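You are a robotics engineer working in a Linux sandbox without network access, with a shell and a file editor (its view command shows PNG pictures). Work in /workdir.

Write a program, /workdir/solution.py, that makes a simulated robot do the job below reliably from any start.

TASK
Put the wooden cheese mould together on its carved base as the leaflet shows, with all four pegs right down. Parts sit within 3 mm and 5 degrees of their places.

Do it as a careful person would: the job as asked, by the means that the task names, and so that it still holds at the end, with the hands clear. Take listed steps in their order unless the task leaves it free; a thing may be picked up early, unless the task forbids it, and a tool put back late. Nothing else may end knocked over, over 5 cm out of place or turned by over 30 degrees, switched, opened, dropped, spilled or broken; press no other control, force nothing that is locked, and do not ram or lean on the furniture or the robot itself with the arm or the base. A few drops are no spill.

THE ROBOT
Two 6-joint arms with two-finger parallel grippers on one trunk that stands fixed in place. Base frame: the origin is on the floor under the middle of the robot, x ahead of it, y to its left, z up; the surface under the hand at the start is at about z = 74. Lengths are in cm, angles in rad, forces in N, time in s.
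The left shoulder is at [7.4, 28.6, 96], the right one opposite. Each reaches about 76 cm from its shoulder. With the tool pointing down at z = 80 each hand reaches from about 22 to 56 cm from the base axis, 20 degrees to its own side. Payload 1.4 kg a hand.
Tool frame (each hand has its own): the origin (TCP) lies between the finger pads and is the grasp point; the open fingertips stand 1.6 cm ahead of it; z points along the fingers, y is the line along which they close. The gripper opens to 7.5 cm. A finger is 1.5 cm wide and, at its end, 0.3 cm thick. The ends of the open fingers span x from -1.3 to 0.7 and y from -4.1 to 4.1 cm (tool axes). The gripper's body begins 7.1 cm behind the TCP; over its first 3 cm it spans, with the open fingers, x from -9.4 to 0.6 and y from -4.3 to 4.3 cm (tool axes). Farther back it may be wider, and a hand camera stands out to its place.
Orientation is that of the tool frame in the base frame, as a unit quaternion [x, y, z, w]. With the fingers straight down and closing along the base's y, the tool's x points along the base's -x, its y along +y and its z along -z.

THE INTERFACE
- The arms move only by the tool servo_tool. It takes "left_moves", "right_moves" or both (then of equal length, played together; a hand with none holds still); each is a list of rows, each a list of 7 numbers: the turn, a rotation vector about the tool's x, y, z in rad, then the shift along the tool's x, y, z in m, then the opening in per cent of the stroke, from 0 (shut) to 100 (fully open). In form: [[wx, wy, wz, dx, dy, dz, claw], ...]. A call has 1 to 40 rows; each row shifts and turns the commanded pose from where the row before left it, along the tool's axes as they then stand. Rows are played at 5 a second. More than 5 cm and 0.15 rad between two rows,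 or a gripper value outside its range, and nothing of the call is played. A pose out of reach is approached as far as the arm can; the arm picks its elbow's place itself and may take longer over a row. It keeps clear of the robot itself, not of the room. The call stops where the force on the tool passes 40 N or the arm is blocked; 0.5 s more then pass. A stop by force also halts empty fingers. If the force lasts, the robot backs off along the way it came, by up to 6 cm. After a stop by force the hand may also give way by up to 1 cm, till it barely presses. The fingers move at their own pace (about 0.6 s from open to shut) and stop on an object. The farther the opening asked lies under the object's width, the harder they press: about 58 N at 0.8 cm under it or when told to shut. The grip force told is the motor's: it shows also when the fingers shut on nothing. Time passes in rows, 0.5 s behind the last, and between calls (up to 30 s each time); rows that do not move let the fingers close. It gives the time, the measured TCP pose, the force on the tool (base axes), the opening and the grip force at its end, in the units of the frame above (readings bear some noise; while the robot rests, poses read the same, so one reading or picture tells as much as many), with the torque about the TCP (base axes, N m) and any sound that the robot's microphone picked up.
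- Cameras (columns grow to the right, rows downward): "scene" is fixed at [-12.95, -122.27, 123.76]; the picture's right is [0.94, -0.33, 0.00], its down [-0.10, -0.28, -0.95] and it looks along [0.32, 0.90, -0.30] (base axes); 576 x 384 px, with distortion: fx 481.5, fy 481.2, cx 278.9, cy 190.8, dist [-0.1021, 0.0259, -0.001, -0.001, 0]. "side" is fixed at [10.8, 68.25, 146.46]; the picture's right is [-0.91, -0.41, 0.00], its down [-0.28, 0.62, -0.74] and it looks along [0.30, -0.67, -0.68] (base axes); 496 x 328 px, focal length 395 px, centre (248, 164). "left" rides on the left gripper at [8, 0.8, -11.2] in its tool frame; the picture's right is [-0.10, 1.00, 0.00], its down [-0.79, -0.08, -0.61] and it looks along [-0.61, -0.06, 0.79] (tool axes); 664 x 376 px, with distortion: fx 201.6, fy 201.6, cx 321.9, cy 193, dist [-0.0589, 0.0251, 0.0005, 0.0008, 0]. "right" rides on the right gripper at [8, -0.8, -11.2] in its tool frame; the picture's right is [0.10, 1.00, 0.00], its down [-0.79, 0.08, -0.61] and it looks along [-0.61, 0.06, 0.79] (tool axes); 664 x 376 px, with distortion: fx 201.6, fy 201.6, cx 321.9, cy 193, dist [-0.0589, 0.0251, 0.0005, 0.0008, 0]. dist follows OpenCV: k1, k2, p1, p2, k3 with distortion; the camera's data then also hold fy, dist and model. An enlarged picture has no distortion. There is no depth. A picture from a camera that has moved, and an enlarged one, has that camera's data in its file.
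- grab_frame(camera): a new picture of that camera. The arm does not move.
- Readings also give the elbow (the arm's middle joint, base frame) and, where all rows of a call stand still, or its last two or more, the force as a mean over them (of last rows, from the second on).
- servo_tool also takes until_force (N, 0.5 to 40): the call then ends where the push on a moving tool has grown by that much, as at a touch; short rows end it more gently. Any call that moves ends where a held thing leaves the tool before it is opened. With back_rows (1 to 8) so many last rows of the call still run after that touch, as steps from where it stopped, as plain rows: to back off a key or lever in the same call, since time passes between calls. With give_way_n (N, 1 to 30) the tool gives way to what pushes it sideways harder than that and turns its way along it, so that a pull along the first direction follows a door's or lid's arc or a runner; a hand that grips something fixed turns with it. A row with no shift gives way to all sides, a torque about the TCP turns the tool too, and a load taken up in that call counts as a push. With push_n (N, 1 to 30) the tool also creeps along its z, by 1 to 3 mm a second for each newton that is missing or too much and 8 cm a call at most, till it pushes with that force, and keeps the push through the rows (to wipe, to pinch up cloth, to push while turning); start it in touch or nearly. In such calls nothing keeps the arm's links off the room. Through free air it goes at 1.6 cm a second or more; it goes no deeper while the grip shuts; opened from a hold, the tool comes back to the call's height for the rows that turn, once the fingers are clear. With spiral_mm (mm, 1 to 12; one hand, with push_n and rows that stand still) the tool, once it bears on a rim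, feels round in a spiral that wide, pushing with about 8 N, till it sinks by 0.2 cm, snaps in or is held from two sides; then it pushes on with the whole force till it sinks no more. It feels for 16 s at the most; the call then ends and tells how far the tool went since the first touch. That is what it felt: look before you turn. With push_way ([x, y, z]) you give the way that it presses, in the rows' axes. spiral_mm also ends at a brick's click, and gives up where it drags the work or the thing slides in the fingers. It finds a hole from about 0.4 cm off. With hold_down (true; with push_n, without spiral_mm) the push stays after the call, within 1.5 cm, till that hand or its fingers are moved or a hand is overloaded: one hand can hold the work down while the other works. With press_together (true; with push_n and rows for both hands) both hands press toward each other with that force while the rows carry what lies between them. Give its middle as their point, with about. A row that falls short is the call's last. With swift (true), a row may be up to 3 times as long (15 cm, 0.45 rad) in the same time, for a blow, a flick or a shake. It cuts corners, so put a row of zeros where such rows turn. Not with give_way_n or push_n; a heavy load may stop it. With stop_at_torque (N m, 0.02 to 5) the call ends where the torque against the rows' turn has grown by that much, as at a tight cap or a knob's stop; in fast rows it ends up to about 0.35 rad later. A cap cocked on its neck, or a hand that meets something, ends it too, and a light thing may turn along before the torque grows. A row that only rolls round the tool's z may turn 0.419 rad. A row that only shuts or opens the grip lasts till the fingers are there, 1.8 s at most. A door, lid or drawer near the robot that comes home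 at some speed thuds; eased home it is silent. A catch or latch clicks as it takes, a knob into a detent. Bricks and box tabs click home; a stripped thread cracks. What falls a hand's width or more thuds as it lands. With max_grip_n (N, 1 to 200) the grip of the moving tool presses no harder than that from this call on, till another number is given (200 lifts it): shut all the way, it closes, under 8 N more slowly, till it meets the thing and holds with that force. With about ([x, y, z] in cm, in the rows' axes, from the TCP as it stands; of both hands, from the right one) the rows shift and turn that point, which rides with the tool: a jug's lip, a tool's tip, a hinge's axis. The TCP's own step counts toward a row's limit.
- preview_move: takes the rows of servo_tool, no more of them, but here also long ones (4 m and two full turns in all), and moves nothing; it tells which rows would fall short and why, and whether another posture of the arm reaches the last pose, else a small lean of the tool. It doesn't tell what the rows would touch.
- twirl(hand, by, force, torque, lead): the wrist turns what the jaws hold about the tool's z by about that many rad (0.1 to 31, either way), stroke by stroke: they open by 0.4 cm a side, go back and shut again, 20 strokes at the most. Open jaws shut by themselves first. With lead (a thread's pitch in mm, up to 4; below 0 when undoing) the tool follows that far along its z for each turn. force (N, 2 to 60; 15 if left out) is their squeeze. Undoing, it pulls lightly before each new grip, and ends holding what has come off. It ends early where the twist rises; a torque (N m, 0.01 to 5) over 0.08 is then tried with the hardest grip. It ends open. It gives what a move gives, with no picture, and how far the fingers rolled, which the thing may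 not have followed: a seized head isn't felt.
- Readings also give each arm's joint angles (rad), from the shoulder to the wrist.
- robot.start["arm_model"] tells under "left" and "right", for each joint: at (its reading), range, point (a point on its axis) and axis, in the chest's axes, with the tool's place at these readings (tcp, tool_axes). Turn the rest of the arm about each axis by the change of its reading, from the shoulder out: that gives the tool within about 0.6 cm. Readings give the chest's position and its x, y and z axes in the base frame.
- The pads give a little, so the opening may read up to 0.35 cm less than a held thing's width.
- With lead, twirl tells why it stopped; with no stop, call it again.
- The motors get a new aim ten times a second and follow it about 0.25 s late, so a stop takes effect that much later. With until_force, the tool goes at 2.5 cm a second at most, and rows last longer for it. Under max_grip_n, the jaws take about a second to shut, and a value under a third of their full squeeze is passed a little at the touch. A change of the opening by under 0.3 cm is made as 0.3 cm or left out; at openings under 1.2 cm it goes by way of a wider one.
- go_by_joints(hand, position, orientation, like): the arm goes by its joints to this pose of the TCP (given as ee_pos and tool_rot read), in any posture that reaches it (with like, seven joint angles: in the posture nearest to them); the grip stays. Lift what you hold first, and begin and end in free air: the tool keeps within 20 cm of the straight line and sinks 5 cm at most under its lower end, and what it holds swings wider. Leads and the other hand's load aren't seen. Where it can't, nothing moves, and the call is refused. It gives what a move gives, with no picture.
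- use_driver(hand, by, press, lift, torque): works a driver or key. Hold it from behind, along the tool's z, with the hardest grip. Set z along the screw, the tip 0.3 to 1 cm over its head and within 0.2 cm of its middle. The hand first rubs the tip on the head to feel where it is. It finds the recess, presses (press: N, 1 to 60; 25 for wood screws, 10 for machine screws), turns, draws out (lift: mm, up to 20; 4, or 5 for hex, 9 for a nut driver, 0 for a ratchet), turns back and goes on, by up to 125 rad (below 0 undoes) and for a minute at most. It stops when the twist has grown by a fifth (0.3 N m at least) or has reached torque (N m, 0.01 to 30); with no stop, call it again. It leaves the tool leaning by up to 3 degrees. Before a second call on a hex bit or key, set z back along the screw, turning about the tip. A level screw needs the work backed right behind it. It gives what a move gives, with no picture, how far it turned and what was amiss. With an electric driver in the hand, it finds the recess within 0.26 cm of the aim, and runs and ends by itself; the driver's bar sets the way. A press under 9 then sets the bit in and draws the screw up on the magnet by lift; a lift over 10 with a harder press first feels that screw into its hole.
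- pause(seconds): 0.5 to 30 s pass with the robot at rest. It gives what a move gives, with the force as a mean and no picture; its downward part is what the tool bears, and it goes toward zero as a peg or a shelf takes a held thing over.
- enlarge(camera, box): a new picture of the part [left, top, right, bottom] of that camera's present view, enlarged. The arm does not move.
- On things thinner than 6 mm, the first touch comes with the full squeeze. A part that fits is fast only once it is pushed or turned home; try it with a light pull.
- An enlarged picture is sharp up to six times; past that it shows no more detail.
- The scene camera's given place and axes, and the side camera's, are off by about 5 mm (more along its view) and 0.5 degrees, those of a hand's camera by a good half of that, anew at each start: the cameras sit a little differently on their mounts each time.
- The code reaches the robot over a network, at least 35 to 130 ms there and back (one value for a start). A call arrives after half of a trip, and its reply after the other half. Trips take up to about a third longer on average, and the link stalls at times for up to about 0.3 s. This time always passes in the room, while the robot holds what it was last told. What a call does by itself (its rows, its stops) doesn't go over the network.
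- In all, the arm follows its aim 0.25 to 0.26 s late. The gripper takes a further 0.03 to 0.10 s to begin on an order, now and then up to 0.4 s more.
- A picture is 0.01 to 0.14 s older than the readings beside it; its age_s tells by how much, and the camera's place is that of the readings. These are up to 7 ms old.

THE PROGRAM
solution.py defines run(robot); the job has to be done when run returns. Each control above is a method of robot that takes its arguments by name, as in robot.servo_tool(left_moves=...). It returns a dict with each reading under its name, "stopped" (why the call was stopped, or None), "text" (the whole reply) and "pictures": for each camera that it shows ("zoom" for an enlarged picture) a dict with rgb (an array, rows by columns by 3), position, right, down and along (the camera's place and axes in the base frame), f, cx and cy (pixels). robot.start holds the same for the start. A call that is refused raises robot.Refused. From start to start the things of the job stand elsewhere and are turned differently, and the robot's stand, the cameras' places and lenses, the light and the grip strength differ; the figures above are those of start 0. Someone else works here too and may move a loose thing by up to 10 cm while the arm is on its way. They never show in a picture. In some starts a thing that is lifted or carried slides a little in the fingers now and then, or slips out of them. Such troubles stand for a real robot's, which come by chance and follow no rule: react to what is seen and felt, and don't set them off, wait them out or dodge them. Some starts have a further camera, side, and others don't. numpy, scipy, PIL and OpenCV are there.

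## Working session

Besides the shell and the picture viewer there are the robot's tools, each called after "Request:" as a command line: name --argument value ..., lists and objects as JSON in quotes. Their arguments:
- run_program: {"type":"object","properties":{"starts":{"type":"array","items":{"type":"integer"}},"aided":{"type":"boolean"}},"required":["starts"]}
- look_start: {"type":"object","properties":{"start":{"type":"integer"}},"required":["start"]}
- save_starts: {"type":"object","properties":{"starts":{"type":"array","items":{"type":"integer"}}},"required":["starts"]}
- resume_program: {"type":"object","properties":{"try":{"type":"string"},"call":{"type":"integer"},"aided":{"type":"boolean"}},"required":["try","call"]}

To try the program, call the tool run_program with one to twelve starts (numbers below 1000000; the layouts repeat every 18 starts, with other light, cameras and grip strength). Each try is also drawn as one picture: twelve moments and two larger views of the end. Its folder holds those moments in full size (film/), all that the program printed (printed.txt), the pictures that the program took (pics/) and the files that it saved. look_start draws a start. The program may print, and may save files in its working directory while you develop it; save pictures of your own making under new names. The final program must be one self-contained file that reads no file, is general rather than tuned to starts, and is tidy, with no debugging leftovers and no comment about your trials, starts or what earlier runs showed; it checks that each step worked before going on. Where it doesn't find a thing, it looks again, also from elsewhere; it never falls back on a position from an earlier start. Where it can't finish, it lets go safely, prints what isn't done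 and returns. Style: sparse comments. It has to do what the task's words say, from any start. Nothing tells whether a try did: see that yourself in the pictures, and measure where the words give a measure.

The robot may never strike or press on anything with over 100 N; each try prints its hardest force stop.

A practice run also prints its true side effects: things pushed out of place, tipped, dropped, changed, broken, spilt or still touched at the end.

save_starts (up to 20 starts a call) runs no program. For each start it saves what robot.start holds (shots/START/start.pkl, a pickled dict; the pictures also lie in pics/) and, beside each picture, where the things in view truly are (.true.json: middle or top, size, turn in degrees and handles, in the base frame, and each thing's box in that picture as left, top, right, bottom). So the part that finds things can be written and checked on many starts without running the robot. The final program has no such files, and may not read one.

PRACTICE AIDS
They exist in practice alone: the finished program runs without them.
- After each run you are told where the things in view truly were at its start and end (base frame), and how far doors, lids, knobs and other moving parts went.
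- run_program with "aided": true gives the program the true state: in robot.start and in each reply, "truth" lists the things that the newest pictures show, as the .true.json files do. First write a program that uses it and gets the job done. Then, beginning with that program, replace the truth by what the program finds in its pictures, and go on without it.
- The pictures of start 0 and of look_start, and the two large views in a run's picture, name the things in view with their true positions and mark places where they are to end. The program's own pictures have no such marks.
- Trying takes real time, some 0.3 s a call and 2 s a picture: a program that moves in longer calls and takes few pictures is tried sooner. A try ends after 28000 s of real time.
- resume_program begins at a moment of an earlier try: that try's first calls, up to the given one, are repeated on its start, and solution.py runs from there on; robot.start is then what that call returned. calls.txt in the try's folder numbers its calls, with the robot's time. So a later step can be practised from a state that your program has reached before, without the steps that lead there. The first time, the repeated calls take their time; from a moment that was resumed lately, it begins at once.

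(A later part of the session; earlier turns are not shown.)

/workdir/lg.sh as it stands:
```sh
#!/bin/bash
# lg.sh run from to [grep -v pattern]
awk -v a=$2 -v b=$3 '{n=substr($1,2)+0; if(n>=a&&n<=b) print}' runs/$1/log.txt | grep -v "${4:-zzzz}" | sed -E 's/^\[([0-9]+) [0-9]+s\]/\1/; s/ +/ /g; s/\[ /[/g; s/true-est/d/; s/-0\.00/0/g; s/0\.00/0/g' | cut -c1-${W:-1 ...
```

```bash
cd /workdir; cp -r src src_047; for s in 51 53; do grep -E "MOVE|MEND|TROUBLE|faults|TEXT|DRAW|LIFT|>> (relay|set_down|upend)" runs/047_start$s/log.txt | cut -c1-125; echo; done; for s in 57 61 63; do tail -12 runs/047_start$s/log.txt | cut -c1-130; done
```

```text
[25 32s] MOVE tenon wall [ 47.72 -12.35] seat [-0.00 -5.82] risk 2.5 left skew 24 hold [-0.06  0.00  5.00] tilt 5 yaw -52
[71 113s] faults ['t0.1']
[71 113s] MOVE tenon wall [31.26 36.18] seat [0.00 5.82] risk 0.2 left skew 0 hold [-1.62  0.00  4.99] tilt 10 yaw -52
[133 214s] faults ['t0.1', 't0.6']
[133 214s] MOVE slotted wall [ 35.45 -30.24] seat [5.80 0.00] risk 1.4 right skew 0 hold [-0.35  0.00  4.91] tilt 30 yaw 38
[149 244s] TEXT servo_tool heard: thud | stopped in row 16 (right hand): the held thing left the tool; the commanded pose is 
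[149 244s] TROUBLE a slotted wall slipped out of the right hand
[176 285s] faults ['t0.1', 't0.6']
[176 285s] >> relay
[176 285s] LIFT right slotted wall [ 46.70 -18.00  74.80] [  48.12  -17.76   75.70  179.83    0.00 -170.28] risk 0.1
[200 331s] >> set_down
[212 357s] faults ['t0.1', 't0.6']
[212 357s] MOVE slotted wall [41.13 -8.72] seat [5.80 0.00] risk 1.1 right skew 0 hold [-1.85  0.00  4.91] tilt 30 yaw 38
[224 382s] TEXT servo_tool stopped in row 10 (right hand): the held thing left the tool; the commanded pose is now the measur
[224 382s] TROUBLE a slotted wall slipped out of the right hand
[252 426s] faults ['t0.1', 't0.6']
[252 426s] >> relay
[252 426s] LIFT right slotted wall [ 40.30 -10.03  74.80] [  41.45  -10.90   75.70 -179.83    0.00  142.84] risk 0.1
[275 471s] >> set_down
[287 497s] faults ['t0.1', 't0.6']
[287 497s] MOVE slotted wall [41.04 -8.43] seat [5.80 0.00] risk 1.1 right skew 0 hold [-1.85  0.00  4.91] tilt 30 yaw 38
[334 574s] faults ['t0.1', 't0.1', 's-0.0']
[334 574s] MOVE slotted wall [43.46 42.52] seat [-5.80  0.00] risk 0.0 left skew 0 hold [-0.06  0.00  5.00] tilt 5 yaw 38
[368 634s] faults ['s-0.1', 't0.2', 't0.0', 's1.2']
[368 634s] MEND slotted wall [5.80 0.00] 1.17
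[392 676s] faults ['s0.4', 't0.1', 't0.0', 's0.0']
[392 676s] MOVE peg [27.79  6.69] seat [7.20 5.82] risk 3.7 left skew 0 hold [-0.35  0.00  6.96] tilt 30 yaw -52
[441 752s] faults ['s0.5', 't0.0', 't0.1', 's0.8', 'p-0.1']
[441 752s] MOVE peg [26.60 14.33] seat [ 7.20 -5.82] risk 1.2 right skew 0 hold [-0.30  0.00  6.98] tilt 25 yaw 53
[491 833s] faults ['s0.2', 't0.2', 't0.0', 's0.6', 'p-0.0', 'p-0.2']
[491 833s] MOVE peg [27.03 11.54] seat [-7.20  5.82] risk 0.0 left skew 0 hold [-0.12  0.00  7.04] tilt 10 yaw -52
[555 923s] faults ['s0.3', 't0.0', 't0.0', 's1.2', 'p0.3', 'p-0.1', 'p0.0']
[555 923s] MEND slotted wall [5.80 0.00] 1.22
[566 944s] TROUBLE the left hand missed the slotted wall
[593 989s] faults ['s1.9', 't0.0', 't0.0', 's2.2', 'p-0.2', 'p-0.1', 'p-0.2']
[593 989s] MEND slotted wall [-5.80  0.00] 1.94
[610 1012s] faults ['s0.2', 't0.0', 't0.0', 's1.5', 'p0.0', 'p-0.4', 'p-0.2']
[610 1012s] MEND slotted wall [5.80 0.00] 1.52
[629 1036s] faults ['s0.2', 't0.0', 't0.0', 's0.3', 'p-0.1', 'p-0.2', 'p-0.4']
[629 1036s] MOVE peg [28.37  2.44] seat [-7.20 -5.82] risk 0.0 left skew 0 hold [-0.06  0.00  7.05] tilt 5 yaw -54
[672 1104s] faults ['s0.5', 't0.0', 't0.0', 's1.1', 'p-0.2', 'p-0.1', 'p-0.6', 'p0.4']

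[33 45s] MOVE tenon wall [ 27.11 -35.54] seat [0.00 5.82] risk 6.4 right skew 0 hold [3.24 0.00 4.96] tilt -20 yaw -81
[84 136s] faults ['t0.2']
[84 136s] MOVE tenon wall [33.65 12.99] seat [-0.00 -5.82] risk 0.4 right skew 0 hold [1.56 0.00 5.00] tilt -5 yaw -82
[128 219s] faults ['t0.1', 't0.2']
[128 219s] MOVE slotted wall [43.76 20.92] seat [-5.80  0.00] risk 0.2 left skew 0 hold [-1.62  0.00  4.99] tilt 10 yaw 8
[178 298s] faults ['s-0.2', 't0.2', 't0.2']
[178 298s] MOVE slotted wall [ 53.04 -32.56] seat [5.80 0.00] risk 0.0 right skew 0 hold [-0.12  0.00  4.99] tilt 10 yaw 8
[302 450s] TROUBLE a slotted wall does not go over the tenons
[319 481s] faults ['s21.1', 't0.0', 's0.7', 't0.0']
[319 481s] MEND slotted wall [-5.80  0.00] 21.12
[338 512s] TROUBLE a slotted wall is not in its place
[395 618s] faults ['s-0.1', 't0.2', 't0.2']
[395 618s] MOVE slotted wall [ 50.69 -11.52] seat [5.80 0.00] risk 0.2 right skew 0 hold [-1.62  0.00  4.99] tilt 10 yaw 12
[435 690s] faults ['s0.2', 't0.1', 't0.0', 's0.2']
[435 690s] MOVE peg [30.33 -9.59] seat [7.20 5.82] risk 1.6 right skew 0 hold [-0.35  0.00  6.96] tilt 30 yaw 27
[490 784s] faults ['p-0.1', 's0.4', 't0.3', 't0.1', 's0.5']
[490 784s] MOVE peg [ 29.97 -12.11] seat [-7.20  5.82] risk 1.3 left skew 0 hold [-0.30  0.00  6.98] tilt 25 yaw -33
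[538 858s] faults ['p0.2', 'p-0.1', 's0.5', 't0.0', 't0.1', 's1.1']
[538 858s] MEND slotted wall [5.80 0.00] 1.06
[560 900s] faults ['p-0.1', 'p-0.1', 's0.7', 't0.2', 't0.0', 's0.0']
[560 900s] MOVE peg [ 31.49 -17.48] seat [-7.20 -5.82] risk 0.0 right skew 0 hold [-0.06  0.00  7.05] tilt 5 yaw -63
[610 989s] faults ['p-0.1', 'p-0.2', 'p0.6', 's0.6', 't0.0', 't0.0', 's0.3']
[610 989s] MOVE peg [29.17 -4.81] seat [ 7.20 -5.82] risk 0.0 right skew 0 hold [-0.06  0.00  7.05] tilt 5 yaw 102
[656 1077s] faults ['p0.2', 'p0.2', 'p-0.3', 'p0.6', 's0.4', 't0.2', 't0.0', 's0.4']

[415 699s]             tenon 0.94 [-0.09  5.83  1.38  0.24  0.03 -0.07] true-est [-0.01  0.02  0.02]
[415 699s]             tenon 0.95 [ -0.05  -5.76   1.37  -0.12   0.17 179.70] true-est [-0.05 -0.03  0.03]
[415 699s] look right base 0.88 [ 44.21  -2.95 -50.44] err [-0.05] [ 0.83 -0.90] f 334  ASKEW
[415 699s]             slott 0.85 [ 5.87  0.02  1.32 -0.16 -0.01 89.69] true-est [-0.14 -0.07  0.08]
[415 699s]             slott 0.81 [-5.92  0.01  1.36 -0.03  0.00 90.12] true-est [-0.00 -0.05  0.04]
[415 699s]             peg 0.97 [ 7.22  5.87  2.19 -0.63 -1.73  0.01] true-est [-0.14 -0.14  0.12]
[415 699s]             peg 0.99 [ 7.18 -5.83  2.23 -0.61 -1.05  0.01] true-est [-0.15 -0.08  0.07]
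[415 699s]             peg 0.99 [-7.27 -5.77  2.27 -0.38  0.54 -0.00] true-est [-0.10  0.01  0.03]
[415 699s]             peg 0.98 [-7.15  5.83  2.26  0.13 -0.54 -0.00] true-est [-0.06  0.01  0.04]
[415 699s]             tenon 0.94 [-0.10  5.83  1.36  0.13 -0.03 -0.08] true-est [-0.01  0.02  0.04]
[415 699s]             tenon 0.95 [ -0.07  -5.77   1.37  -0.09   0.20 179.69] true-est [-0.03 -0.03  0.03]
[415 699s] faults ['s0.3', 's0.6', 'p-0.1', 'p0.2', 'p0.4', 'p0.4', 't0.0', 't0.0']
[421 706s]             peg 0.99 [-7.16  5.84  2.21  0.28  0.50  0.00] true-est [-0.06  0.01  0.09]
[421 706s]             peg 0.97 [-7.33 -5.83  2.22 -0.32  0.10  0.00] true-est [-0.01 -0.10 -0.02]
[421 706s] look left base 0.88 [46.91  3.49  7.99] err [-0.07] [ 0.11 -0.57] f 345  ASKEW
[421 706s]             slott 0.95 [  5.94  -0.02   1.33   1.06  -0.22 -90.28] true-est [-0.08  0.11  0.07]
[421 706s]             tenon 0.89 [-0.04  5.85  1.43 -0.18 -0.55  0.03] true-est [-0.02 -0.06 -0.03]
[421 706s]             slott 0.92 [-5.99 -0.00  1.33  0.35  0.08 89.23] true-est [-0.02  0.04  0.07]
[421 706s]             tenon 0.92 [-0.20 -5.81  1.36 -0.19 -0.11  0.20] true-est [0.00 0.05 0.04]
[421 706s]             peg 0.99 [ 7.11 -5.87  2.15  0.24 -0.48 -0.00] true-est [-0.06  0.18  0.15]
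[421 706s]             peg 0.92 [ 7.26  5.68  2.19 -0.18 -0.97  0.00] true-est [-0.07  0.16  0.22]
[421 706s]             peg 0.99 [-7.16  5.84  2.22  0.19  0.49  0.00] true-est [-0.07  0.01  0.08]
[421 706s]             peg 0.97 [-7.34 -5.84  2.20 -0.15 -0.00  0.00] true-est [ 0.00 -0.09  0.00]
[421 706s] faults ['s0.7', 't0.3', 's0.9', 't0.0', 'p-0.3', 'p-0.1', 'p0.2', 'p-0.0']
[520 783s]             slott 0.94 [ -5.85  -0.02   1.39  -0.18  -0.10 -89.53] true-est [ 0.11 -0.01  0.01]
[520 783s]             slott 0.93 [  5.93  -0.01   1.37   0.24  -0.08 -89.27] true-est [0.04 0.03 0.03]
[520 783s] look left base 0.93 [51.05  3.14 67.01] err [-0.33] [1.63 0.80] f 334  ASKEW
[520 783s]             tenon 0.97 [ 0.02  5.79  1.38 -0.21  0.56 -0.24] true-est [ 0.01 -0.04  0.02]
[520 783s]             peg 0.90 [ 7.32 -5.95  2.17 -0.20 -0.27  0.00] true-est [0.01 0.19 0.13]
[520 783s]             peg 0.95 [ 7.22  5.83  2.18  0.54 -0.73 -0.00] true-est [0.01 0.09 0.12]
[520 783s]             peg 0.99 [-7.22  5.81  2.22  0.57  0.94  0.00] true-est [ 0.07 -0.03  0.08]
[520 783s]             peg 0.98 [-7.08 -5.79  2.21  0.02 -0.06 -0.00] true-est [ 0.08 -0.01  0.09]
[520 783s]             tenon 0.94 [ 0.13 -5.80  1.36 -0.25  0.15 -0.16] true-est [0.02 0.01 0.04]
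[520 783s]             slott 0.94 [ -5.86  -0.04   1.35  -0.16  -0.14 -89.57] true-est [0.13 0.01 0.05]
[520 783s]             slott 0.93 [  5.94  -0.03   1.35   0.31  -0.13 -89.26] true-est [0.03 0.04 0.05]
[520 783s] faults ['t0.1', 'p-0.2', 'p-0.1', 'p0.1', 'p0.1', 't0.0', 's0.4', 's0.7']
```

```bash
cd /workdir && W=130 ./lg.sh 047_start51 555 570 '\]        *\(tenon\|peg\)' | tail -22; echo; W=130 ./lg.sh 047_start53 186 250 '\]        *\(peg\|slott\)' | head -120
```

```text
555 look left base 0.92 [47.43 10.84 -52.16] err [-0.16] [0.11 -0.02] f 339 ASKEW
555 slott 0.87 [-5.85 0.04 1.34 0.02 0.09 89.99] d [0.01 -0.15 0.06]
555 slott 0.89 [6.04 0.07 1.35 0.41 0.01 -90.39] d [-0.02 -0.08 0.05]
555 faults ['s0.3', 't0.0', 't0.0', 's1.2', 'p0.3', 'p-0.1', 'p0.0']
555 MEND slotted wall [5.80 0] 1.22
556 claw 3.2 3.26
560 look left base 0.86 [47.24 10.84 -52.04] err [-0.20] [-0.73 0.24] f 273 
560 slott 0.84 [-5.86 0.01 1.38 0.29 0.05 89.72] d [0 -0.12 0.02]
560 slott 0.98 [5.99 0.05 1.39 -0.16 -0.03 -90.24] d [0 -0.07 0.01]
561 slide miss [0.04 0.07 -0.31] [0.31 0.15 0.15] F [-3.0, 1.8, -0.2]
562 look left base 0.90 [47.23 10.79 -52.07] err [-0.21] [-0.80 0.15] f 270 
562 slott 0.92 [-5.84 0.01 1.38 0.18 0.04 89.58] d [-0.01 -0.12 0.02]
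562 slott 0.96 [6.00 0.04 1.40 -0.02 -0.02 -90.26] d [0 -0.06 0]
563 slide miss [-0.08 0.14 -0.36] [0.51 0.41 0.17] F [1.1, 0.2, 0.9]
565 settle True 2 [-0.07 0.10 -0.12] [0.40 0.20 0.13]
566 claw 0 1.98
566 TROUBLE the left hand missed the slotted wall
566 >> back_off
568 claw 3.58 3.59
569 slide miss [0.17 -0.20 0.76] [-0.50 -0.71 0.03] F [1.2, -1.5, 0.0]
569 >> back_off
570 >> survey

186 slide miss [-0.04 -0.05 -0.25] [-0.21 0.10 -0.14] F [0.2, -0.1, 0.7]
187 settle True 1 [0.08 -0.04 0.07] [-0.24 -0.33 -0.12]
188 claw 0 1.53
189 slide miss [0.41 -0.01 0.90] [-0.09 -1.35 0.05] F [1.5, 0.5, -1.6]
189 >> put_slotted
192 look right base 0.92 [48.62 -4.66 -81.64] err [-0.45] [0.12 5.08] f 260 
192 tenon 0.96 [0.07 -5.79 1.40 0.95 -0.06 -0.11] d [0.03 0.03 0]
192 HELD slott 0.82 [10.99 -1.08 6.80 2.40 2.72 90.44] d [-0.07 2.55 0.21] grip [-0.66 0.01 7.13]
192 tenon 0.88 [0.10 5.83 1.39 0.12 -0.18 0.16] d [0.01 -0.05 0.01]
193 slide miss [0.22 0.10 0.04] [0.01 -0.49 -0.04] F [-0.3, -1.0, -0.4]
194 look right base 0.94 [48.47 -4.59 -81.83] err [-0.77] [0.45 5.27] f 295 
194 tenon 0.96 [0.08 -5.78 1.34 -0.04 -0.14 0.12] d [0.03 -0.03 0.06]
194 HELD slott 0.84 [10.78 0.36 2.17 0.61 -3.37 89.84] d [0.04 2.06 0.44] grip [-0.67 0.01 7.05]
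194 tenon 0.91 [0.11 5.83 1.36 0.23 -0.10 0.02] d [0 -0.05 0.04]
202 settle False 8 [-0.11 0 -0.43] [-2.21 2.69 -0.02]
203 sink 0.74 [-0.07 0.03 -0.26] F [-0.2, -0.3, 0.6]
204 press 3 moved [0.06 0.07 -0.21] F [1.3, 1.2, 3.4]
206 look right base 0.93 [48.46 -4.57 -81.88] err [-0.77] [0.55 5.23] f 290 
206 tenon 0.94 [0.07 -5.77 1.32 -0.05 -0.08 0.14] d [0.03 -0.03 0.08]
206 HELD slott 0.80 [10.24 0.35 1.59 1.97 -3.04 90.18] d [0 2.05 0.32] grip [-0.67 0 6.97]
206 tenon 0.86 [0.10 5.82 1.34 0.27 -0.02 -0.05] d [0 -0.04 0.06]
206 >> gauge
207 claw 2.3 2.31
208 claw 0 1.49
209 look right base 0.94 [48.48 -4.63 -81.93] err [-0.80] [0.58 5.19] f 290 
209 tenon 0.94 [0.07 -5.77 1.31 -0.05 -0.10 0.13] d [0.03 -0.03 0.09]
209 HELD slott 0.68 [10.24 0.35 1.59 1.98 -3.05 90.17] d [0.11 2.13 -0.18] grip [-0.67 0 6.97]
209 tenon 0.93 [0.11 5.83 1.34 0.27 -0.03 -0.04] d [-0.01 -0.05 0.06]
209 look right base 0.94 [48.48 -4.63 -81.93] err [-0.81] [0.59 5.18] f 290 
209 tenon 0.94 [0.07 -5.77 1.31 -0.04 -0.09 0.13] d [0.03 -0.03 0.09]
209 HELD slott 0.73 [10.30 0.28 1.40 1.84 0.01 89.92] d [0.07 2.03 0] grip [-0.98 0.04 7.11]
209 tenon 0.93 [0.12 5.83 1.34 0.29 -0.02 -0.03] d [-0.01 -0.04 0.06]
209 >> push_home
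212 settle False 3 [-0.24 -0.01 -0.01] [-1.31 -0.19 -0.02]
213 look right base 0.93 [48.47 -4.57 -81.86] err [-0.82] [0.60 5.23] f 289 
213 tenon 0.94 [0.07 -5.77 1.32 -0.02 -0.11 0.12] d [0.02 -0.03 0.08]
213 HELD slott 0.74 [10.41 0.24 1.39 1.34 0.06 89.95] d [0.06 1.96 0.01] grip [-0.98 0.04 7.11]
213 tenon 0.86 [0.11 5.82 1.34 0.24 0 -0.06] d [-0.01 -0.04 0.06]
216 settle False 3 [-0.14 -0.04 0.03] [-1.04 -0.31 -0.04]
217 look right base 0.93 [48.43 -4.58 -81.87] err [-0.79] [0.50 5.19] f 287 
217 tenon 0.94 [0.07 -5.77 1.33 -0.02 -0.02 0.13] d [0.03 -0.03 0.07]
217 HELD slott 0.74 [10.41 0.20 1.39 0.98 0.11 90.06] d [-0.02 2.02 0.01] grip [-0.98 0.04 7.11]
217 tenon 0.85 [0.13 5.82 1.34 0.20 0.03 -0.07] d [-0.03 -0.04 0.06]
220 settle False 3 [-0.13 -0.06 0.01] [-0.34 -0.15 -0.26]
221 look right base 0.93 [48.43 -4.55 -81.81] err [-0.78] [0.55 5.23] f 285 
221 tenon 0.95 [0.06 -5.77 1.32 -0.01 -0.04 0.14] d [0.04 -0.03 0.08]
221 HELD slott 0.72 [10.43 0.13 1.40 0.40 0.15 90.21] d [-0.02 1.98 0] grip [-0.98 0.04 7.11]
221 tenon 0.89 [0.12 5.81 1.34 0.20 0.01 -0.02] d [-0.02 -0.03 0.06]
222 slide miss [0.09 0.11 0.02] [-0.04 -0.32 -0.27] F [0.6, -1.5, -0.4]
223 look right base 0.94 [48.30 -4.26 -81.66] err [-0.75] [0.41 5.20] f 284 
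223 tenon 0.96 [-0.17 -5.79 1.30 0.15 0.01 -0.03] d [0.07 0.03 0.10]
223 HELD slott 0.73 [9.65 -0.05 1.41 -0.04 0.24 90.12] d [0.04 1.98 -0.01] grip [-0.98 0.04 7.11]
223 tenon 0.91 [-0.13 5.80 1.34 0.23 0.04 -0.06] d [-0.07 0.03 0.06]
224 slide miss [0.19 -0.14 -0.03] [-0.21 -0.22 -0.28] F [-1.0, -0.6, -0.4]
225 look right base 0.93 [48.26 -4.23 -81.68] err [-0.77] [0.35 5.28] f 285 
225 tenon 1.00 [-1.06 -5.78 1.29 0.10 0.23 -0.18] d [0.12 -0.04 0.11]
225 HELD slott 0.72 [8.76 -0.17 1.40 0.17 0.26 90.29] d [-0.03 1.97 0] grip [-0.98 0.04 7.11]
225 tenon 0.76 [0.03 5.80 1.34 0.25 0.16 -0.10] d [-1.15 0 0.06]
228 settle False 3 [0.08 0.20 -0.03] [0.07 -0.25 -0.21]
229 look right base 0.93 [48.32 -4.41 -81.75] err [-0.79] [0.55 5.18] f 283 
229 tenon 0.97 [-1.05 -5.79 1.30 0.16 0.10 -0.20] d [0.12 -0.03 0.10]
229 HELD slott 0.72 [8.76 -0.16 1.41 0.18 0.21 90.28] d [-0.02 1.95 -0.01] grip [-0.98 0.04 7.11]
229 tenon 0.69 [0.16 5.80 1.36 0.27 0.03 -0.02] d [-1.27 -0.01 0.04]
231 settle True 2 [0.06 0.05 -0.02] [-0.20 -0.13 -0.20]
232 look right base 0.92 [48.38 -4.44 -81.83] err [-0.81] [0.55 5.24] f 284 
232 tenon 0.98 [-1.04 -5.79 1.31 0.22 0.11 -0.21] d [0.11 -0.03 0.09]
232 HELD slott 0.73 [8.76 -0.14 1.41 0.20 0.16 90.28] d [0 2.04 -0.01] grip [-0.98 0.04 7.11]
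232 tenon 0.73 [0.26 5.80 1.35 0.23 0.06 -0.04] d [-1.37 -0.01 0.05]
235 settle False 3 [0.09 0.01 0] [-0.19 -0.16 -0.28]
236 look right base 0.93 [48.35 -4.44 -81.83] err [-0.80] [0.57 5.19] f 284 
236 tenon 0.97 [-1.05 -5.79 1.31 0.13 0.15 -0.17] d [0.11 -0.03 0.09]
236 HELD slott 0.73 [8.76 -0.08 1.41 0.24 0.09 90.29] d [-0.01 1.98 -0.01] grip [-0.98 0.04 7.11]
236 tenon 0.76 [0.23 5.79 1.36 0.22 0.05 0] d [-1.35 0 0.04]
236 >> gauge
237 claw 2.3 2.31
238 claw 0 1.49
239 look right base 0.92 [48.35 -4.43 -81.83] err [-0.81] [0.54 5.19] f 284 
239 tenon 0.98 [-1.06 -5.79 1.30 0.15 0.14 -0.18] d [0.12 -0.03 0.10]
239 HELD slott 0.72 [8.76 -0.07 1.41 0.21 0.06 90.28] d [-0.01 1.97 -0.01] grip [-0.98 0.04 7.11]
239 tenon 0.74 [0.49 5.80 1.35 0.23 0.10 -0.04] d [-1.61 -0.01 0.05]
239 look right base 0.92 [48.35 -4.43 -81.82] err [-0.81] [0.54 5.20] f 284 
239 tenon 0.97 [-1.06 -5.79 1.30 0.14 0.14 -0.18] d [0.13 -0.04 0.10]
239 HELD slott 0.75 [8.78 0.05 1.40 0.09 0.01 90.53] d [-0.02 1.85 0] grip [-1.09 0.05 7.12]
239 tenon 0.71 [0.39 5.80 1.36 0.27 0.08 -0.07] d [-1.51 0 0.04]
240 slide miss [0.07 0.09 0.01] [0.19 -0.13 -0.07] F [0.0, -0.8, 0.7]
241 look right base 0.92 [48.25 -4.17 -81.67] err [-0.77] [0.46 5.17] f 284 
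241 tenon 0.97 [-1.51 -5.79 1.30 0.25 0.11 -0.23] d [0.07 -0.04 0.10]
241 HELD slott 0.75 [8.37 -0.07 1.42 -0.25 0.11 89.92] d [-0.02 1.84 -0.02] grip [-1.09 0.05 7.12]
241 tenon 0.64 [0.28 5.79 1.36 0.32 0.05 -0.03] d [-1.71 -0.04 0.04]
241 >> gauge
242 claw 2.3 2.31
243 claw 0 1.49
244 look right base 0.93 [48.30 -4.36 -81.80] err [-0.80] [0.62 5.17] f 284 
244 tenon 0.97 [-1.56 -5.79 1.30 0.17 0.09 -0.24] d [0.12 -0.04 0.10]
244 HELD slott 0.57 [8.33 -0.07 1.44 -0.22 0.15 89.93] d [0.02 1.84 -0.04] grip [-1.09 0.05 7.12]
244 tenon 0.70 [0.35 5.80 1.36 0.26 0.06 -0.03] d [-1.88 -0.03 0.04]
245 look right base 0.92 [48.31 -4.35 -81.80] err [-0.80] [0.63 5.13] f 278 
245 tenon 0.96 [-1.56 -5.79 1.30 0.23 0.13 -0.24] d [0.11 -0.04 0.10]
245 HELD slott 0.74 [8.41 -0.17 1.62 -0.56 0.93 89.99] d [-0.05 1.90 -0.22] grip [-1.09 0.08 6.92]
245 tenon 0.65 [0.30 5.80 1.36 0.28 0.09 -0.06] d [-1.83 -0.03 0.04]
245 look right base 0.92 [48.31 -4.35 -81.80] err [-0.81] [0.63 5.10] f 278 
245 tenon 0.95 [-1.56 -5.79 1.30 0.26 0.13 -0.24] d [0.11 -0.03 0.10]
245 HELD slott 0.75 [8.42 0.01 1.40 -0.89 -0.02 89.99] d [-0.04 1.77 0] grip [-1.15 0.05 7.16]
245 tenon 0.67 [0.22 5.80 1.36 0.30 0.09 -0.07] d [-1.75 -0.03 0.04]
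246 slide miss [0.07 -0.10 0.05] [0.16 -0.07 -0.14] F [-0.7, -0.2, 0.3]
247 look right base 0.93 [48.19 -4.21 -81.68] err [-0.75] [0.39 5.21] f 285 
247 tenon 0.98 [-2.28 -5.77 1.29 0.12 0.11 -0.19] d [0.14 -0.04 0.11]
247 HELD slott 0.74 [7.64 -0.02 1.41 -0.41 0.14 90.01] d [0.01 1.81 -0.01] grip [-1.15 0.05 7.16]
247 tenon 0.56 [0.22 5.80 1.36 0.30 0.09 -0.07] d [-2.45 0 0.04]
247 >> gauge
248 claw 2.3 2.31
249 claw 0 1.49
250 look right base 0.91 [48.24 -4.33 -81.73] err [-0.80] [0.55 5.21] f 285 
250 tenon 0.97 [-2.33 -5.78 1.30 0.14 0.06 -0.19] d [0.09 -0.01 0.10]
250 HELD slott 0.61 [7.60 -0.02 1.42 -0.35 0.13 90.05] d [0.05 1.81 -0.02] grip [-1.15 0.05 7.16]
250 tenon 0.56 [0.22 5.80 1.36 0.30 0.09 -0.07] d [-2.45 0 0.04]
```

```bash
cd /workdir && cat mk.sh && wc -l src/*.py && cat src/a_base.py
```

```text
#!/bin/bash
cd /workdir; cat src/*.py "$@" > solution.py; python3 -c "import ast;ast.parse(open('solution.py').read())"
  113 src/a_base.py
  164 src/b_shapes.py
  250 src/c_fit.py
  204 src/d_arm.py
  172 src/e_world.py
  182 src/f_find.py
  202 src/g_plan.py
  544 src/h_job.py
    7 src/i_run.py
 1838 total
import contextlib
import copy
import functools
import itertools

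import cv2
import numpy as np
from scipy.spatial import ConvexHull
from scipy.spatial.transform import Rotation as Rot

UP = np.array([0.0, 0.0, 1.0])
DEG = np.pi / 180


def pose(R=None, p=(0, 0, 0)):
    T = np.eye(4)
    if R is not None:
        T[:3, :3] = R
    T[:3, 3] = p
    return T


def inv(T):
    return pose(T[:3, :3].T, -T[:3, :3].T @ T[:3, 3])


def rotm(v):
    return cv2.Rodrigues(np.asarray(v, float))[0]


def rotv(R):
    return Rot.from_matrix(R[:3, :3]).as_rotvec()


def shift(x=0.0, y=0.0, z=0.0):
    return pose(None, (x, y, z))


def turn(x=0.0, y=0.0, z=0.0):
    return pose(rotm((x, y, z)))


def flat(x, y, z, yaw):
    return pose(rotm((0, 0, yaw)), (x, y, z))


def yaw_of(T):
    return np.arctan2(T[1, 0], T[0, 0])


def apply(T, pts):
    return np.asarray(pts, float) @ T[:3, :3].T + T[:3, 3]


def wrap(a, period=2 * np.pi):
    return (a + period / 2) % period - period / 2


def between(A, B, t):
    return pose(A[:3, :3] @ rotm(rotv(inv(A) @ B) * t), A[:3, 3] + t * (B[:3, 3] - A[:3, 3]))


def offset(A, B):
    """Shift and turn from A to B, in world axes."""
    return np.r_[B[:3, 3] - A[:3, 3], rotv(B[:3, :3] @ A[:3, :3].T)]


def moved(T, d):
    return pose(rotm(d[3:]) @ T[:3, :3], T[:3, 3] + d[:3])


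DOWN = turn(y=np.pi)

LOW = np.array([-2.58, -1.53, 0.035, -1.535, -1.535, -2.059])
HIGH = -LOW
HIGH[1:3] = 2.05, 3.05
UPPER, FORE, FORE_BEND = 26.4, np.hypot(24.5, 6.0), np.arctan2(6.0, 24.5)


def joints(side, T):
    """Azimuth, shoulder, elbow, wrist pitch, yaw and roll for tool poses; and the spare reach in cm."""
    x, z = T[..., :3, 0], T[..., :3, 2]
    w = T[..., :3, 3] - 16.63 * z - 4.4 * x - (6.0, 30.0 * side, 96.0)
    az = np.arctan2(w[..., 1], w[..., 0])
    out = np.stack([np.cos(az), np.sin(az), 0 * az], -1)
    lean = np.arctan2((z * out).sum(-1), -z[..., 2])
    q5 = np.arcsin(np.clip(z[..., 1] * out[..., 0] - z[..., 0] * out[..., 1], -1, 1))
    fwd = np.cos(lean)[..., None] * out + np.sin(lean)[..., None] * UP
    q6 = np.arctan2((x * np.cross(z, fwd)).sum(-1), -(x * fwd).sum(-1))
    r = np.hypot(w[..., 0], w[..., 1]) - 2.0 - 7.4 * np.sin(lean)
    h = w[..., 2] + 7.4 * np.cos(lean)
    d = np.hypot(r, h)
    bend = np.arccos(np.clip((d * d - UPPER ** 2 - FORE ** 2) / (2 * UPPER * FORE), -1, 0.98))
    q2 = np.arctan2(r, h) - np.arctan2(FORE * np.sin(bend), UPPER + FORE * np.cos(bend))
    q3 = bend + FORE_BEND
    return np.stack([az, q2, q3, np.pi - lean - q2 - q3, q5, q6], -1), UPPER + FORE - d


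def tool_pose(side, q):
    T = flat(6.0, 30.0 * side, 96.0, q[0]) @ shift(2.0) @ turn(y=q[1]) @ shift(z=UPPER) @ turn(y=q[2] - np.pi / 2)
    T = T @ shift(24.5, 0, 6.0) @ turn(y=q[3] - np.pi / 2) @ shift(z=-7.4) @ turn(x=q[4]) @ turn(z=q[5])
    return T @ shift(-4.4, 0, -16.63) @ DOWN


def jacobian(side, q, point=(0, 0, 0)):
    at = tool_pose(side, q) @ shift(*point)
    return np.array([offset(at, tool_pose(side, q + d) @ shift(*point)) for d in np.eye(6) * 1e-3]).T * 1e3


def leeway(side, T):
    """How far tool poses lie inside the arm's reach, in about cm; below 0 they are out of it."""
    q, spare = joints(side, T)
    return np.minimum(spare, 20 * np.minimum(q - LOW, HIGH - q).min(-1))
```

```bash
cd /workdir && cat src/e_world.py
```

```text
# ---------------------------------------------------------------- keeping track of things

# Shifts and turns in a thing's own axes: its play in a seat, the same when it may have ridden up,
# and how much of a measured offset it keeps.
PLAY = {TENON: (0.4, 0.08, 0.1, 0.015, 0.012, 0.012), SLOTTED: (0.15, 0.4, 0.05, 0.02, 0.006, 0.03),
        PEG: (0.06, 0.06, 0.4, 0.02, 0.02, 0)}
ASKEW = {TENON: (0.4, 0.06, 0.25, 0.015, 0.04, 0.012), SLOTTED: (0.08, 0.4, 0.2, 0.03, 0.03, 0.03),
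         PEG: (0.2, 0.06, 0.4, 0.03, 0.03, 0)}
KEEPS = {TENON: (1, 0.5, 0.3, 0.3, 0.3, 0.5), SLOTTED: (0.5, 1, 0.3, 0.3, 0.3, 1), PEG: (0.5, 0.5, 1, 0.5, 0.5, 0)}
STRAYS = {TENON: grid((0, 2.5, 0.1), (2, 0.6, 0.3)), SLOTTED: grid((1, 2.5, 0.1), (5, 0.1, 0.025)), PEG: grid((2, 3.5, 0.15))}
SLIPS = {LOOSE: grid((0, 1.2, 0.2), (2, 2.2, 0.2), (4, 0.45, 0.025)), IN_HOLE: grid((2, 1.2, 0.1))}


class Bench:
    """`things` are those whose places are known; `lost` holds the others as families: a thing and what sits on it."""

    def __init__(self, robot):
        self.arms = [Arm(robot, 'left'), Arm(robot, 'right')]
        self.base, self.block = Thing(BASE, np.eye(4)), Thing(BLOCK, np.eye(4))
        pegs = [Thing(PEG, seat, self.block, seat) for seat in BLOCK_SEATS]
        self.things, self.area = [], None
        self.lost = [[self.base], [self.block, *pegs]] + [[Thing(shape, np.eye(4))] for shape in (TENON, SLOTTED) * 2]

    def other(self, arm):
        return self.arms[arm.side > 0]

    def all(self, shape, on=...):
        return [t for t in self.things if t.shape is shape and on in (..., t.on)]

    def family(self, root):
        return [root] + [t for t in self.things if t.on is root]

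    def vacant(self, root, seat):
        return all(np.linalg.norm((t.seat - seat)[:2, 3]) > 2 for t in sum(self.lost, self.things) if t.on is root)

    def scene(self, arm, anchor, play):
        """Items for a fit, those of self.things first."""
        items = []
        for t in self.things:
            if t is arm.held:
                items.append(Item(t.shape, inv(arm.mount) @ arm.grip, arm.slack, rides=True, pivot=inv(arm.grip)[:3, 3]))
            elif t.on is anchor:
                items.append(Item(t.shape, anchor.T @ t.seat @ twist(t.stray * KEEPS[t.shape]), play[t.shape]))
            else:
                items.append(Item(t.shape, t.T, used=t is anchor))
        if (other := self.other(arm)).held is anchor:
            items += gripper_items(anchor.T @ inv(other.grip), other.gap, rides=False)
        return items + gripper_items(inv(arm.mount), arm.gap) + [Item(STAND, np.eye(4), used=False)]

    def guesses(self, arm, view, anchor, doubt):
        """Camera poses from which the anchor would look as in the picture, likeliest first."""
        C, items = arm.camera, self.scene(arm, anchor, PLAY)
        step = 0.1 + 0.1 * doubt
        moves = grid((0, doubt, step), (1, doubt, step), (2, 0.3 * doubt, 0.6), (5, 0.05 * doubt, step / 9))
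        middle = shift(*anchor.middle)
        reach = np.clip(0.9 * step * view.f / np.linalg.norm(C[:3, 3] - anchor.middle), 2.5, 10)
        chosen = [k for k, item in enumerate(items) if item.used and not item.rides]
        score = scan(view, items, seen_from(C, items), chosen, inv(C) @ middle @ moves @ inv(middle) @ C, reach)
        score -= 0.02 * (moves[:, :2, 3] ** 2).sum(1) / doubt ** 2
        for _ in range(3):
            best = moves[score.argmax()]
            yield middle @ inv(best) @ inv(middle) @ C
            score[np.linalg.norm(moves[:, :2, 3] - best[:2, 3], axis=1) < 0.6] -= 1

    def match(self, arm, view, C, anchor, doubt, play=PLAY):
        """Fits the anchor, what sits on it and what the hand holds; gives the share of edges found, camera and items."""
        items = self.scene(arm, anchor, play)
        slack = (*[0.3 + 0.35 * doubt] * 2, 0.1 + 0.3 * doubt, *[0.005 + 0.01 * doubt] * 2, 0.03)
        windows = (max(12, int(view.f / 25)), max(10, int(view.f / 45)), 6, 4)[doubt < 2.5:]
        C = fit(view, C, items, slack, shift(*(C @ inv(arm.mount))[:3, 3]), windows)
        poses, before, jumped = seen_from(C, items), [copy.copy(item) for item in items], []
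        for k, (t, item) in enumerate(zip(self.things, items)):
            if item.used and t is not anchor and item.share < 0.9 and (arm.slack in SLIPS or not item.rides):
                moves = item.pivot @ (SLIPS[arm.slack] if item.rides else STRAYS[t.shape]) @ inv(item.pivot)
                score = scan(view, items, poses, [k], poses[k] @ moves @ inv(poses[k]), max(3, view.f / 150))
                score -= 0.015 * np.linalg.norm(moves[:, :3, 3], axis=1)
                if score.max() > score[len(score) // 2] + 0.03:
                    item.T = item.T @ moves[score.argmax()]
                    jumped.append(k)
        if jumped:
            C = fit(view, C, items, slack, shift(*(C @ inv(arm.mount))[:3, 3]), windows[-3:])
            for k in jumped:
                if items[k].share < before[k].share + 0.06:
                    items[k] = before[k]
        fixed, own = [item for item in items if item.used and not item.rides], items[self.things.index(anchor)]
        share = sum(item.found for item in fixed) / (sum(item.seen for item in fixed) + 5)
        return max(share, own.found / (own.seen + 10) - 0.05), C, items

    def close_up(self, arm, anchor, doubt, region=None):
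        region = np.vstack([t.pts for t in self.family(anchor)]) if region is None else region
        if arm.held and np.linalg.norm(arm.T[:3, 3] - anchor.middle) < 22:
            region = np.vstack([region, apply(arm.load, arm.held.shape.pts)])
        return arm.picture(around(region, 0.8 + 0.8 * doubt))

    def look(self, arm, view, anchor, doubt=0.6, least=0.6, play=PLAY):
        """Measures the anchor, what sits on it and what the hand holds; tells whether the anchor was found.
        A difference along the table moves the things; one in height or tilt is the arm's."""
        fits = []
        for C in self.guesses(arm, view, anchor, doubt):
            fits.append(self.match(arm, view, C, anchor, doubt, play))
            if fits[-1][0] > 0.85:
                break
        share, C, items = max(fits, key=lambda f: f[0])
        if share < least:
            return False
        tool = C @ inv(arm.mount)
        along = flat(*arm.T[:2, 3], 0, -offset(arm.T, tool)[5]) @ shift(*-tool[:2, 3])
        arm.correct(along @ tool)
        for t, item in zip(self.things, items):
            if item.used:
                t.share = item.share if item.seen > 6 else np.nan
                if t is arm.held:
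                    arm.grip = arm.mount @ item.T if t.share > 0.6 else arm.grip
                    t.T = arm.load
                else:
                    t.T = along @ (item.T if t.share > 0.6 else t.T)
        return True

    def see(self, arm, anchor, doubt=0.6, region=None):
        """Looks, and looks again more widely where the anchor or the held thing is not as expected."""
        view = self.close_up(arm, anchor, doubt, region)
        if not self.look(arm, view, anchor, doubt, 0.72):
            view = self.close_up(arm, anchor, doubt + 2)
            if not self.look(arm, view, anchor, doubt + 2, 0.68):
                raise Trouble(f'the {anchor.name} is not where it was')
        if arm.held and arm.held.share < 0.65 and arm.slack != IN_HOLE:
            grip, slack = arm.grip, arm.slack
            arm.slack, view = LOOSE, self.close_up(arm, anchor, 1.5)
            self.look(arm, view, anchor)
            if arm.held.share < 0.45:
                raise Trouble(f'the {arm.held.name} has shifted in the {arm.name} hand')
            old, new = (apply(inv(arm.mount) @ T, arm.held.shape.pts) for T in (grip, arm.grip))
            if (np.linalg.norm(np.cross(old, new), axis=1) / np.linalg.norm(old, axis=1)).max() < 0.1:
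                arm.grip, arm.slack = grip, slack
        return view

    def calibrate(self, arm):
        """Finds where the fingers truly are in their camera's view."""
        view = arm.picture(apply(arm.T, box((-4, 1.5), (-5.2, 5.2), (-2, 2.5))))
        fingers = [Item(FINGERS[s], shift(y=s * arm.gap / 2)) for s in (-1, 1)]
        moves = grid((0, 0.8, 0.1), (1, 0.8, 0.1), (2, 0.9, 0.3))
        mount = arm.mount @ inv(moves[scan(view, fingers, seen_from(arm.mount, fingers), [0, 1], moves, 6).argmax()])
        mount = fit(view, mount, fingers, (0.3, 0.3, 0.3, 0.003, 0.003, 0.003), mount, (12, 8, 6, 4))
        if min(f.share for f in fingers) > 0.5:
            arm.mount, arm.calibrated = mount, True

    def travel(self, arm, goal):
        """Up, over and down to the goal, above everything on the table."""
        body = np.vstack([gripper_points(arm.gap)] + ([apply(arm.grip, arm.held.shape.pts)] if arm.held else []))
        floor = max([81.5] + [t.pts[:, 2].max() for t in sum(self.lost, self.things) if t.on]) + 2.8

        def raised(T):
            pts = apply(T, body)
            return shift(z=max(0, (np.interp(pts[:, 0], (18, 22), (max(floor, 88), floor)) - pts[:, 2]).max())) @ T

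        A, B = raised(arm.T), raised(goal)
        path = arm.stretch(arm.T, A, 2) + [raised(T) for T in arm.stretch(A, B, 4, True)] + arm.stretch(B, goal, 2)
        arm.follow([arm.angles(T) for T in path])
        arm.rejoin()
        if arm.held:
            arm.held.T = arm.load

    def park(self, arm):
        goal = flat(24, 44 * arm.side, 97, 0.6 * arm.side) @ DOWN
        if np.linalg.norm(arm.T[:3, 3] - goal[:3, 3]) > 4:
            self.travel(arm, goal)

    def go(self, arm, goal):
        self.park(self.other(arm))
        self.travel(arm, goal)
```

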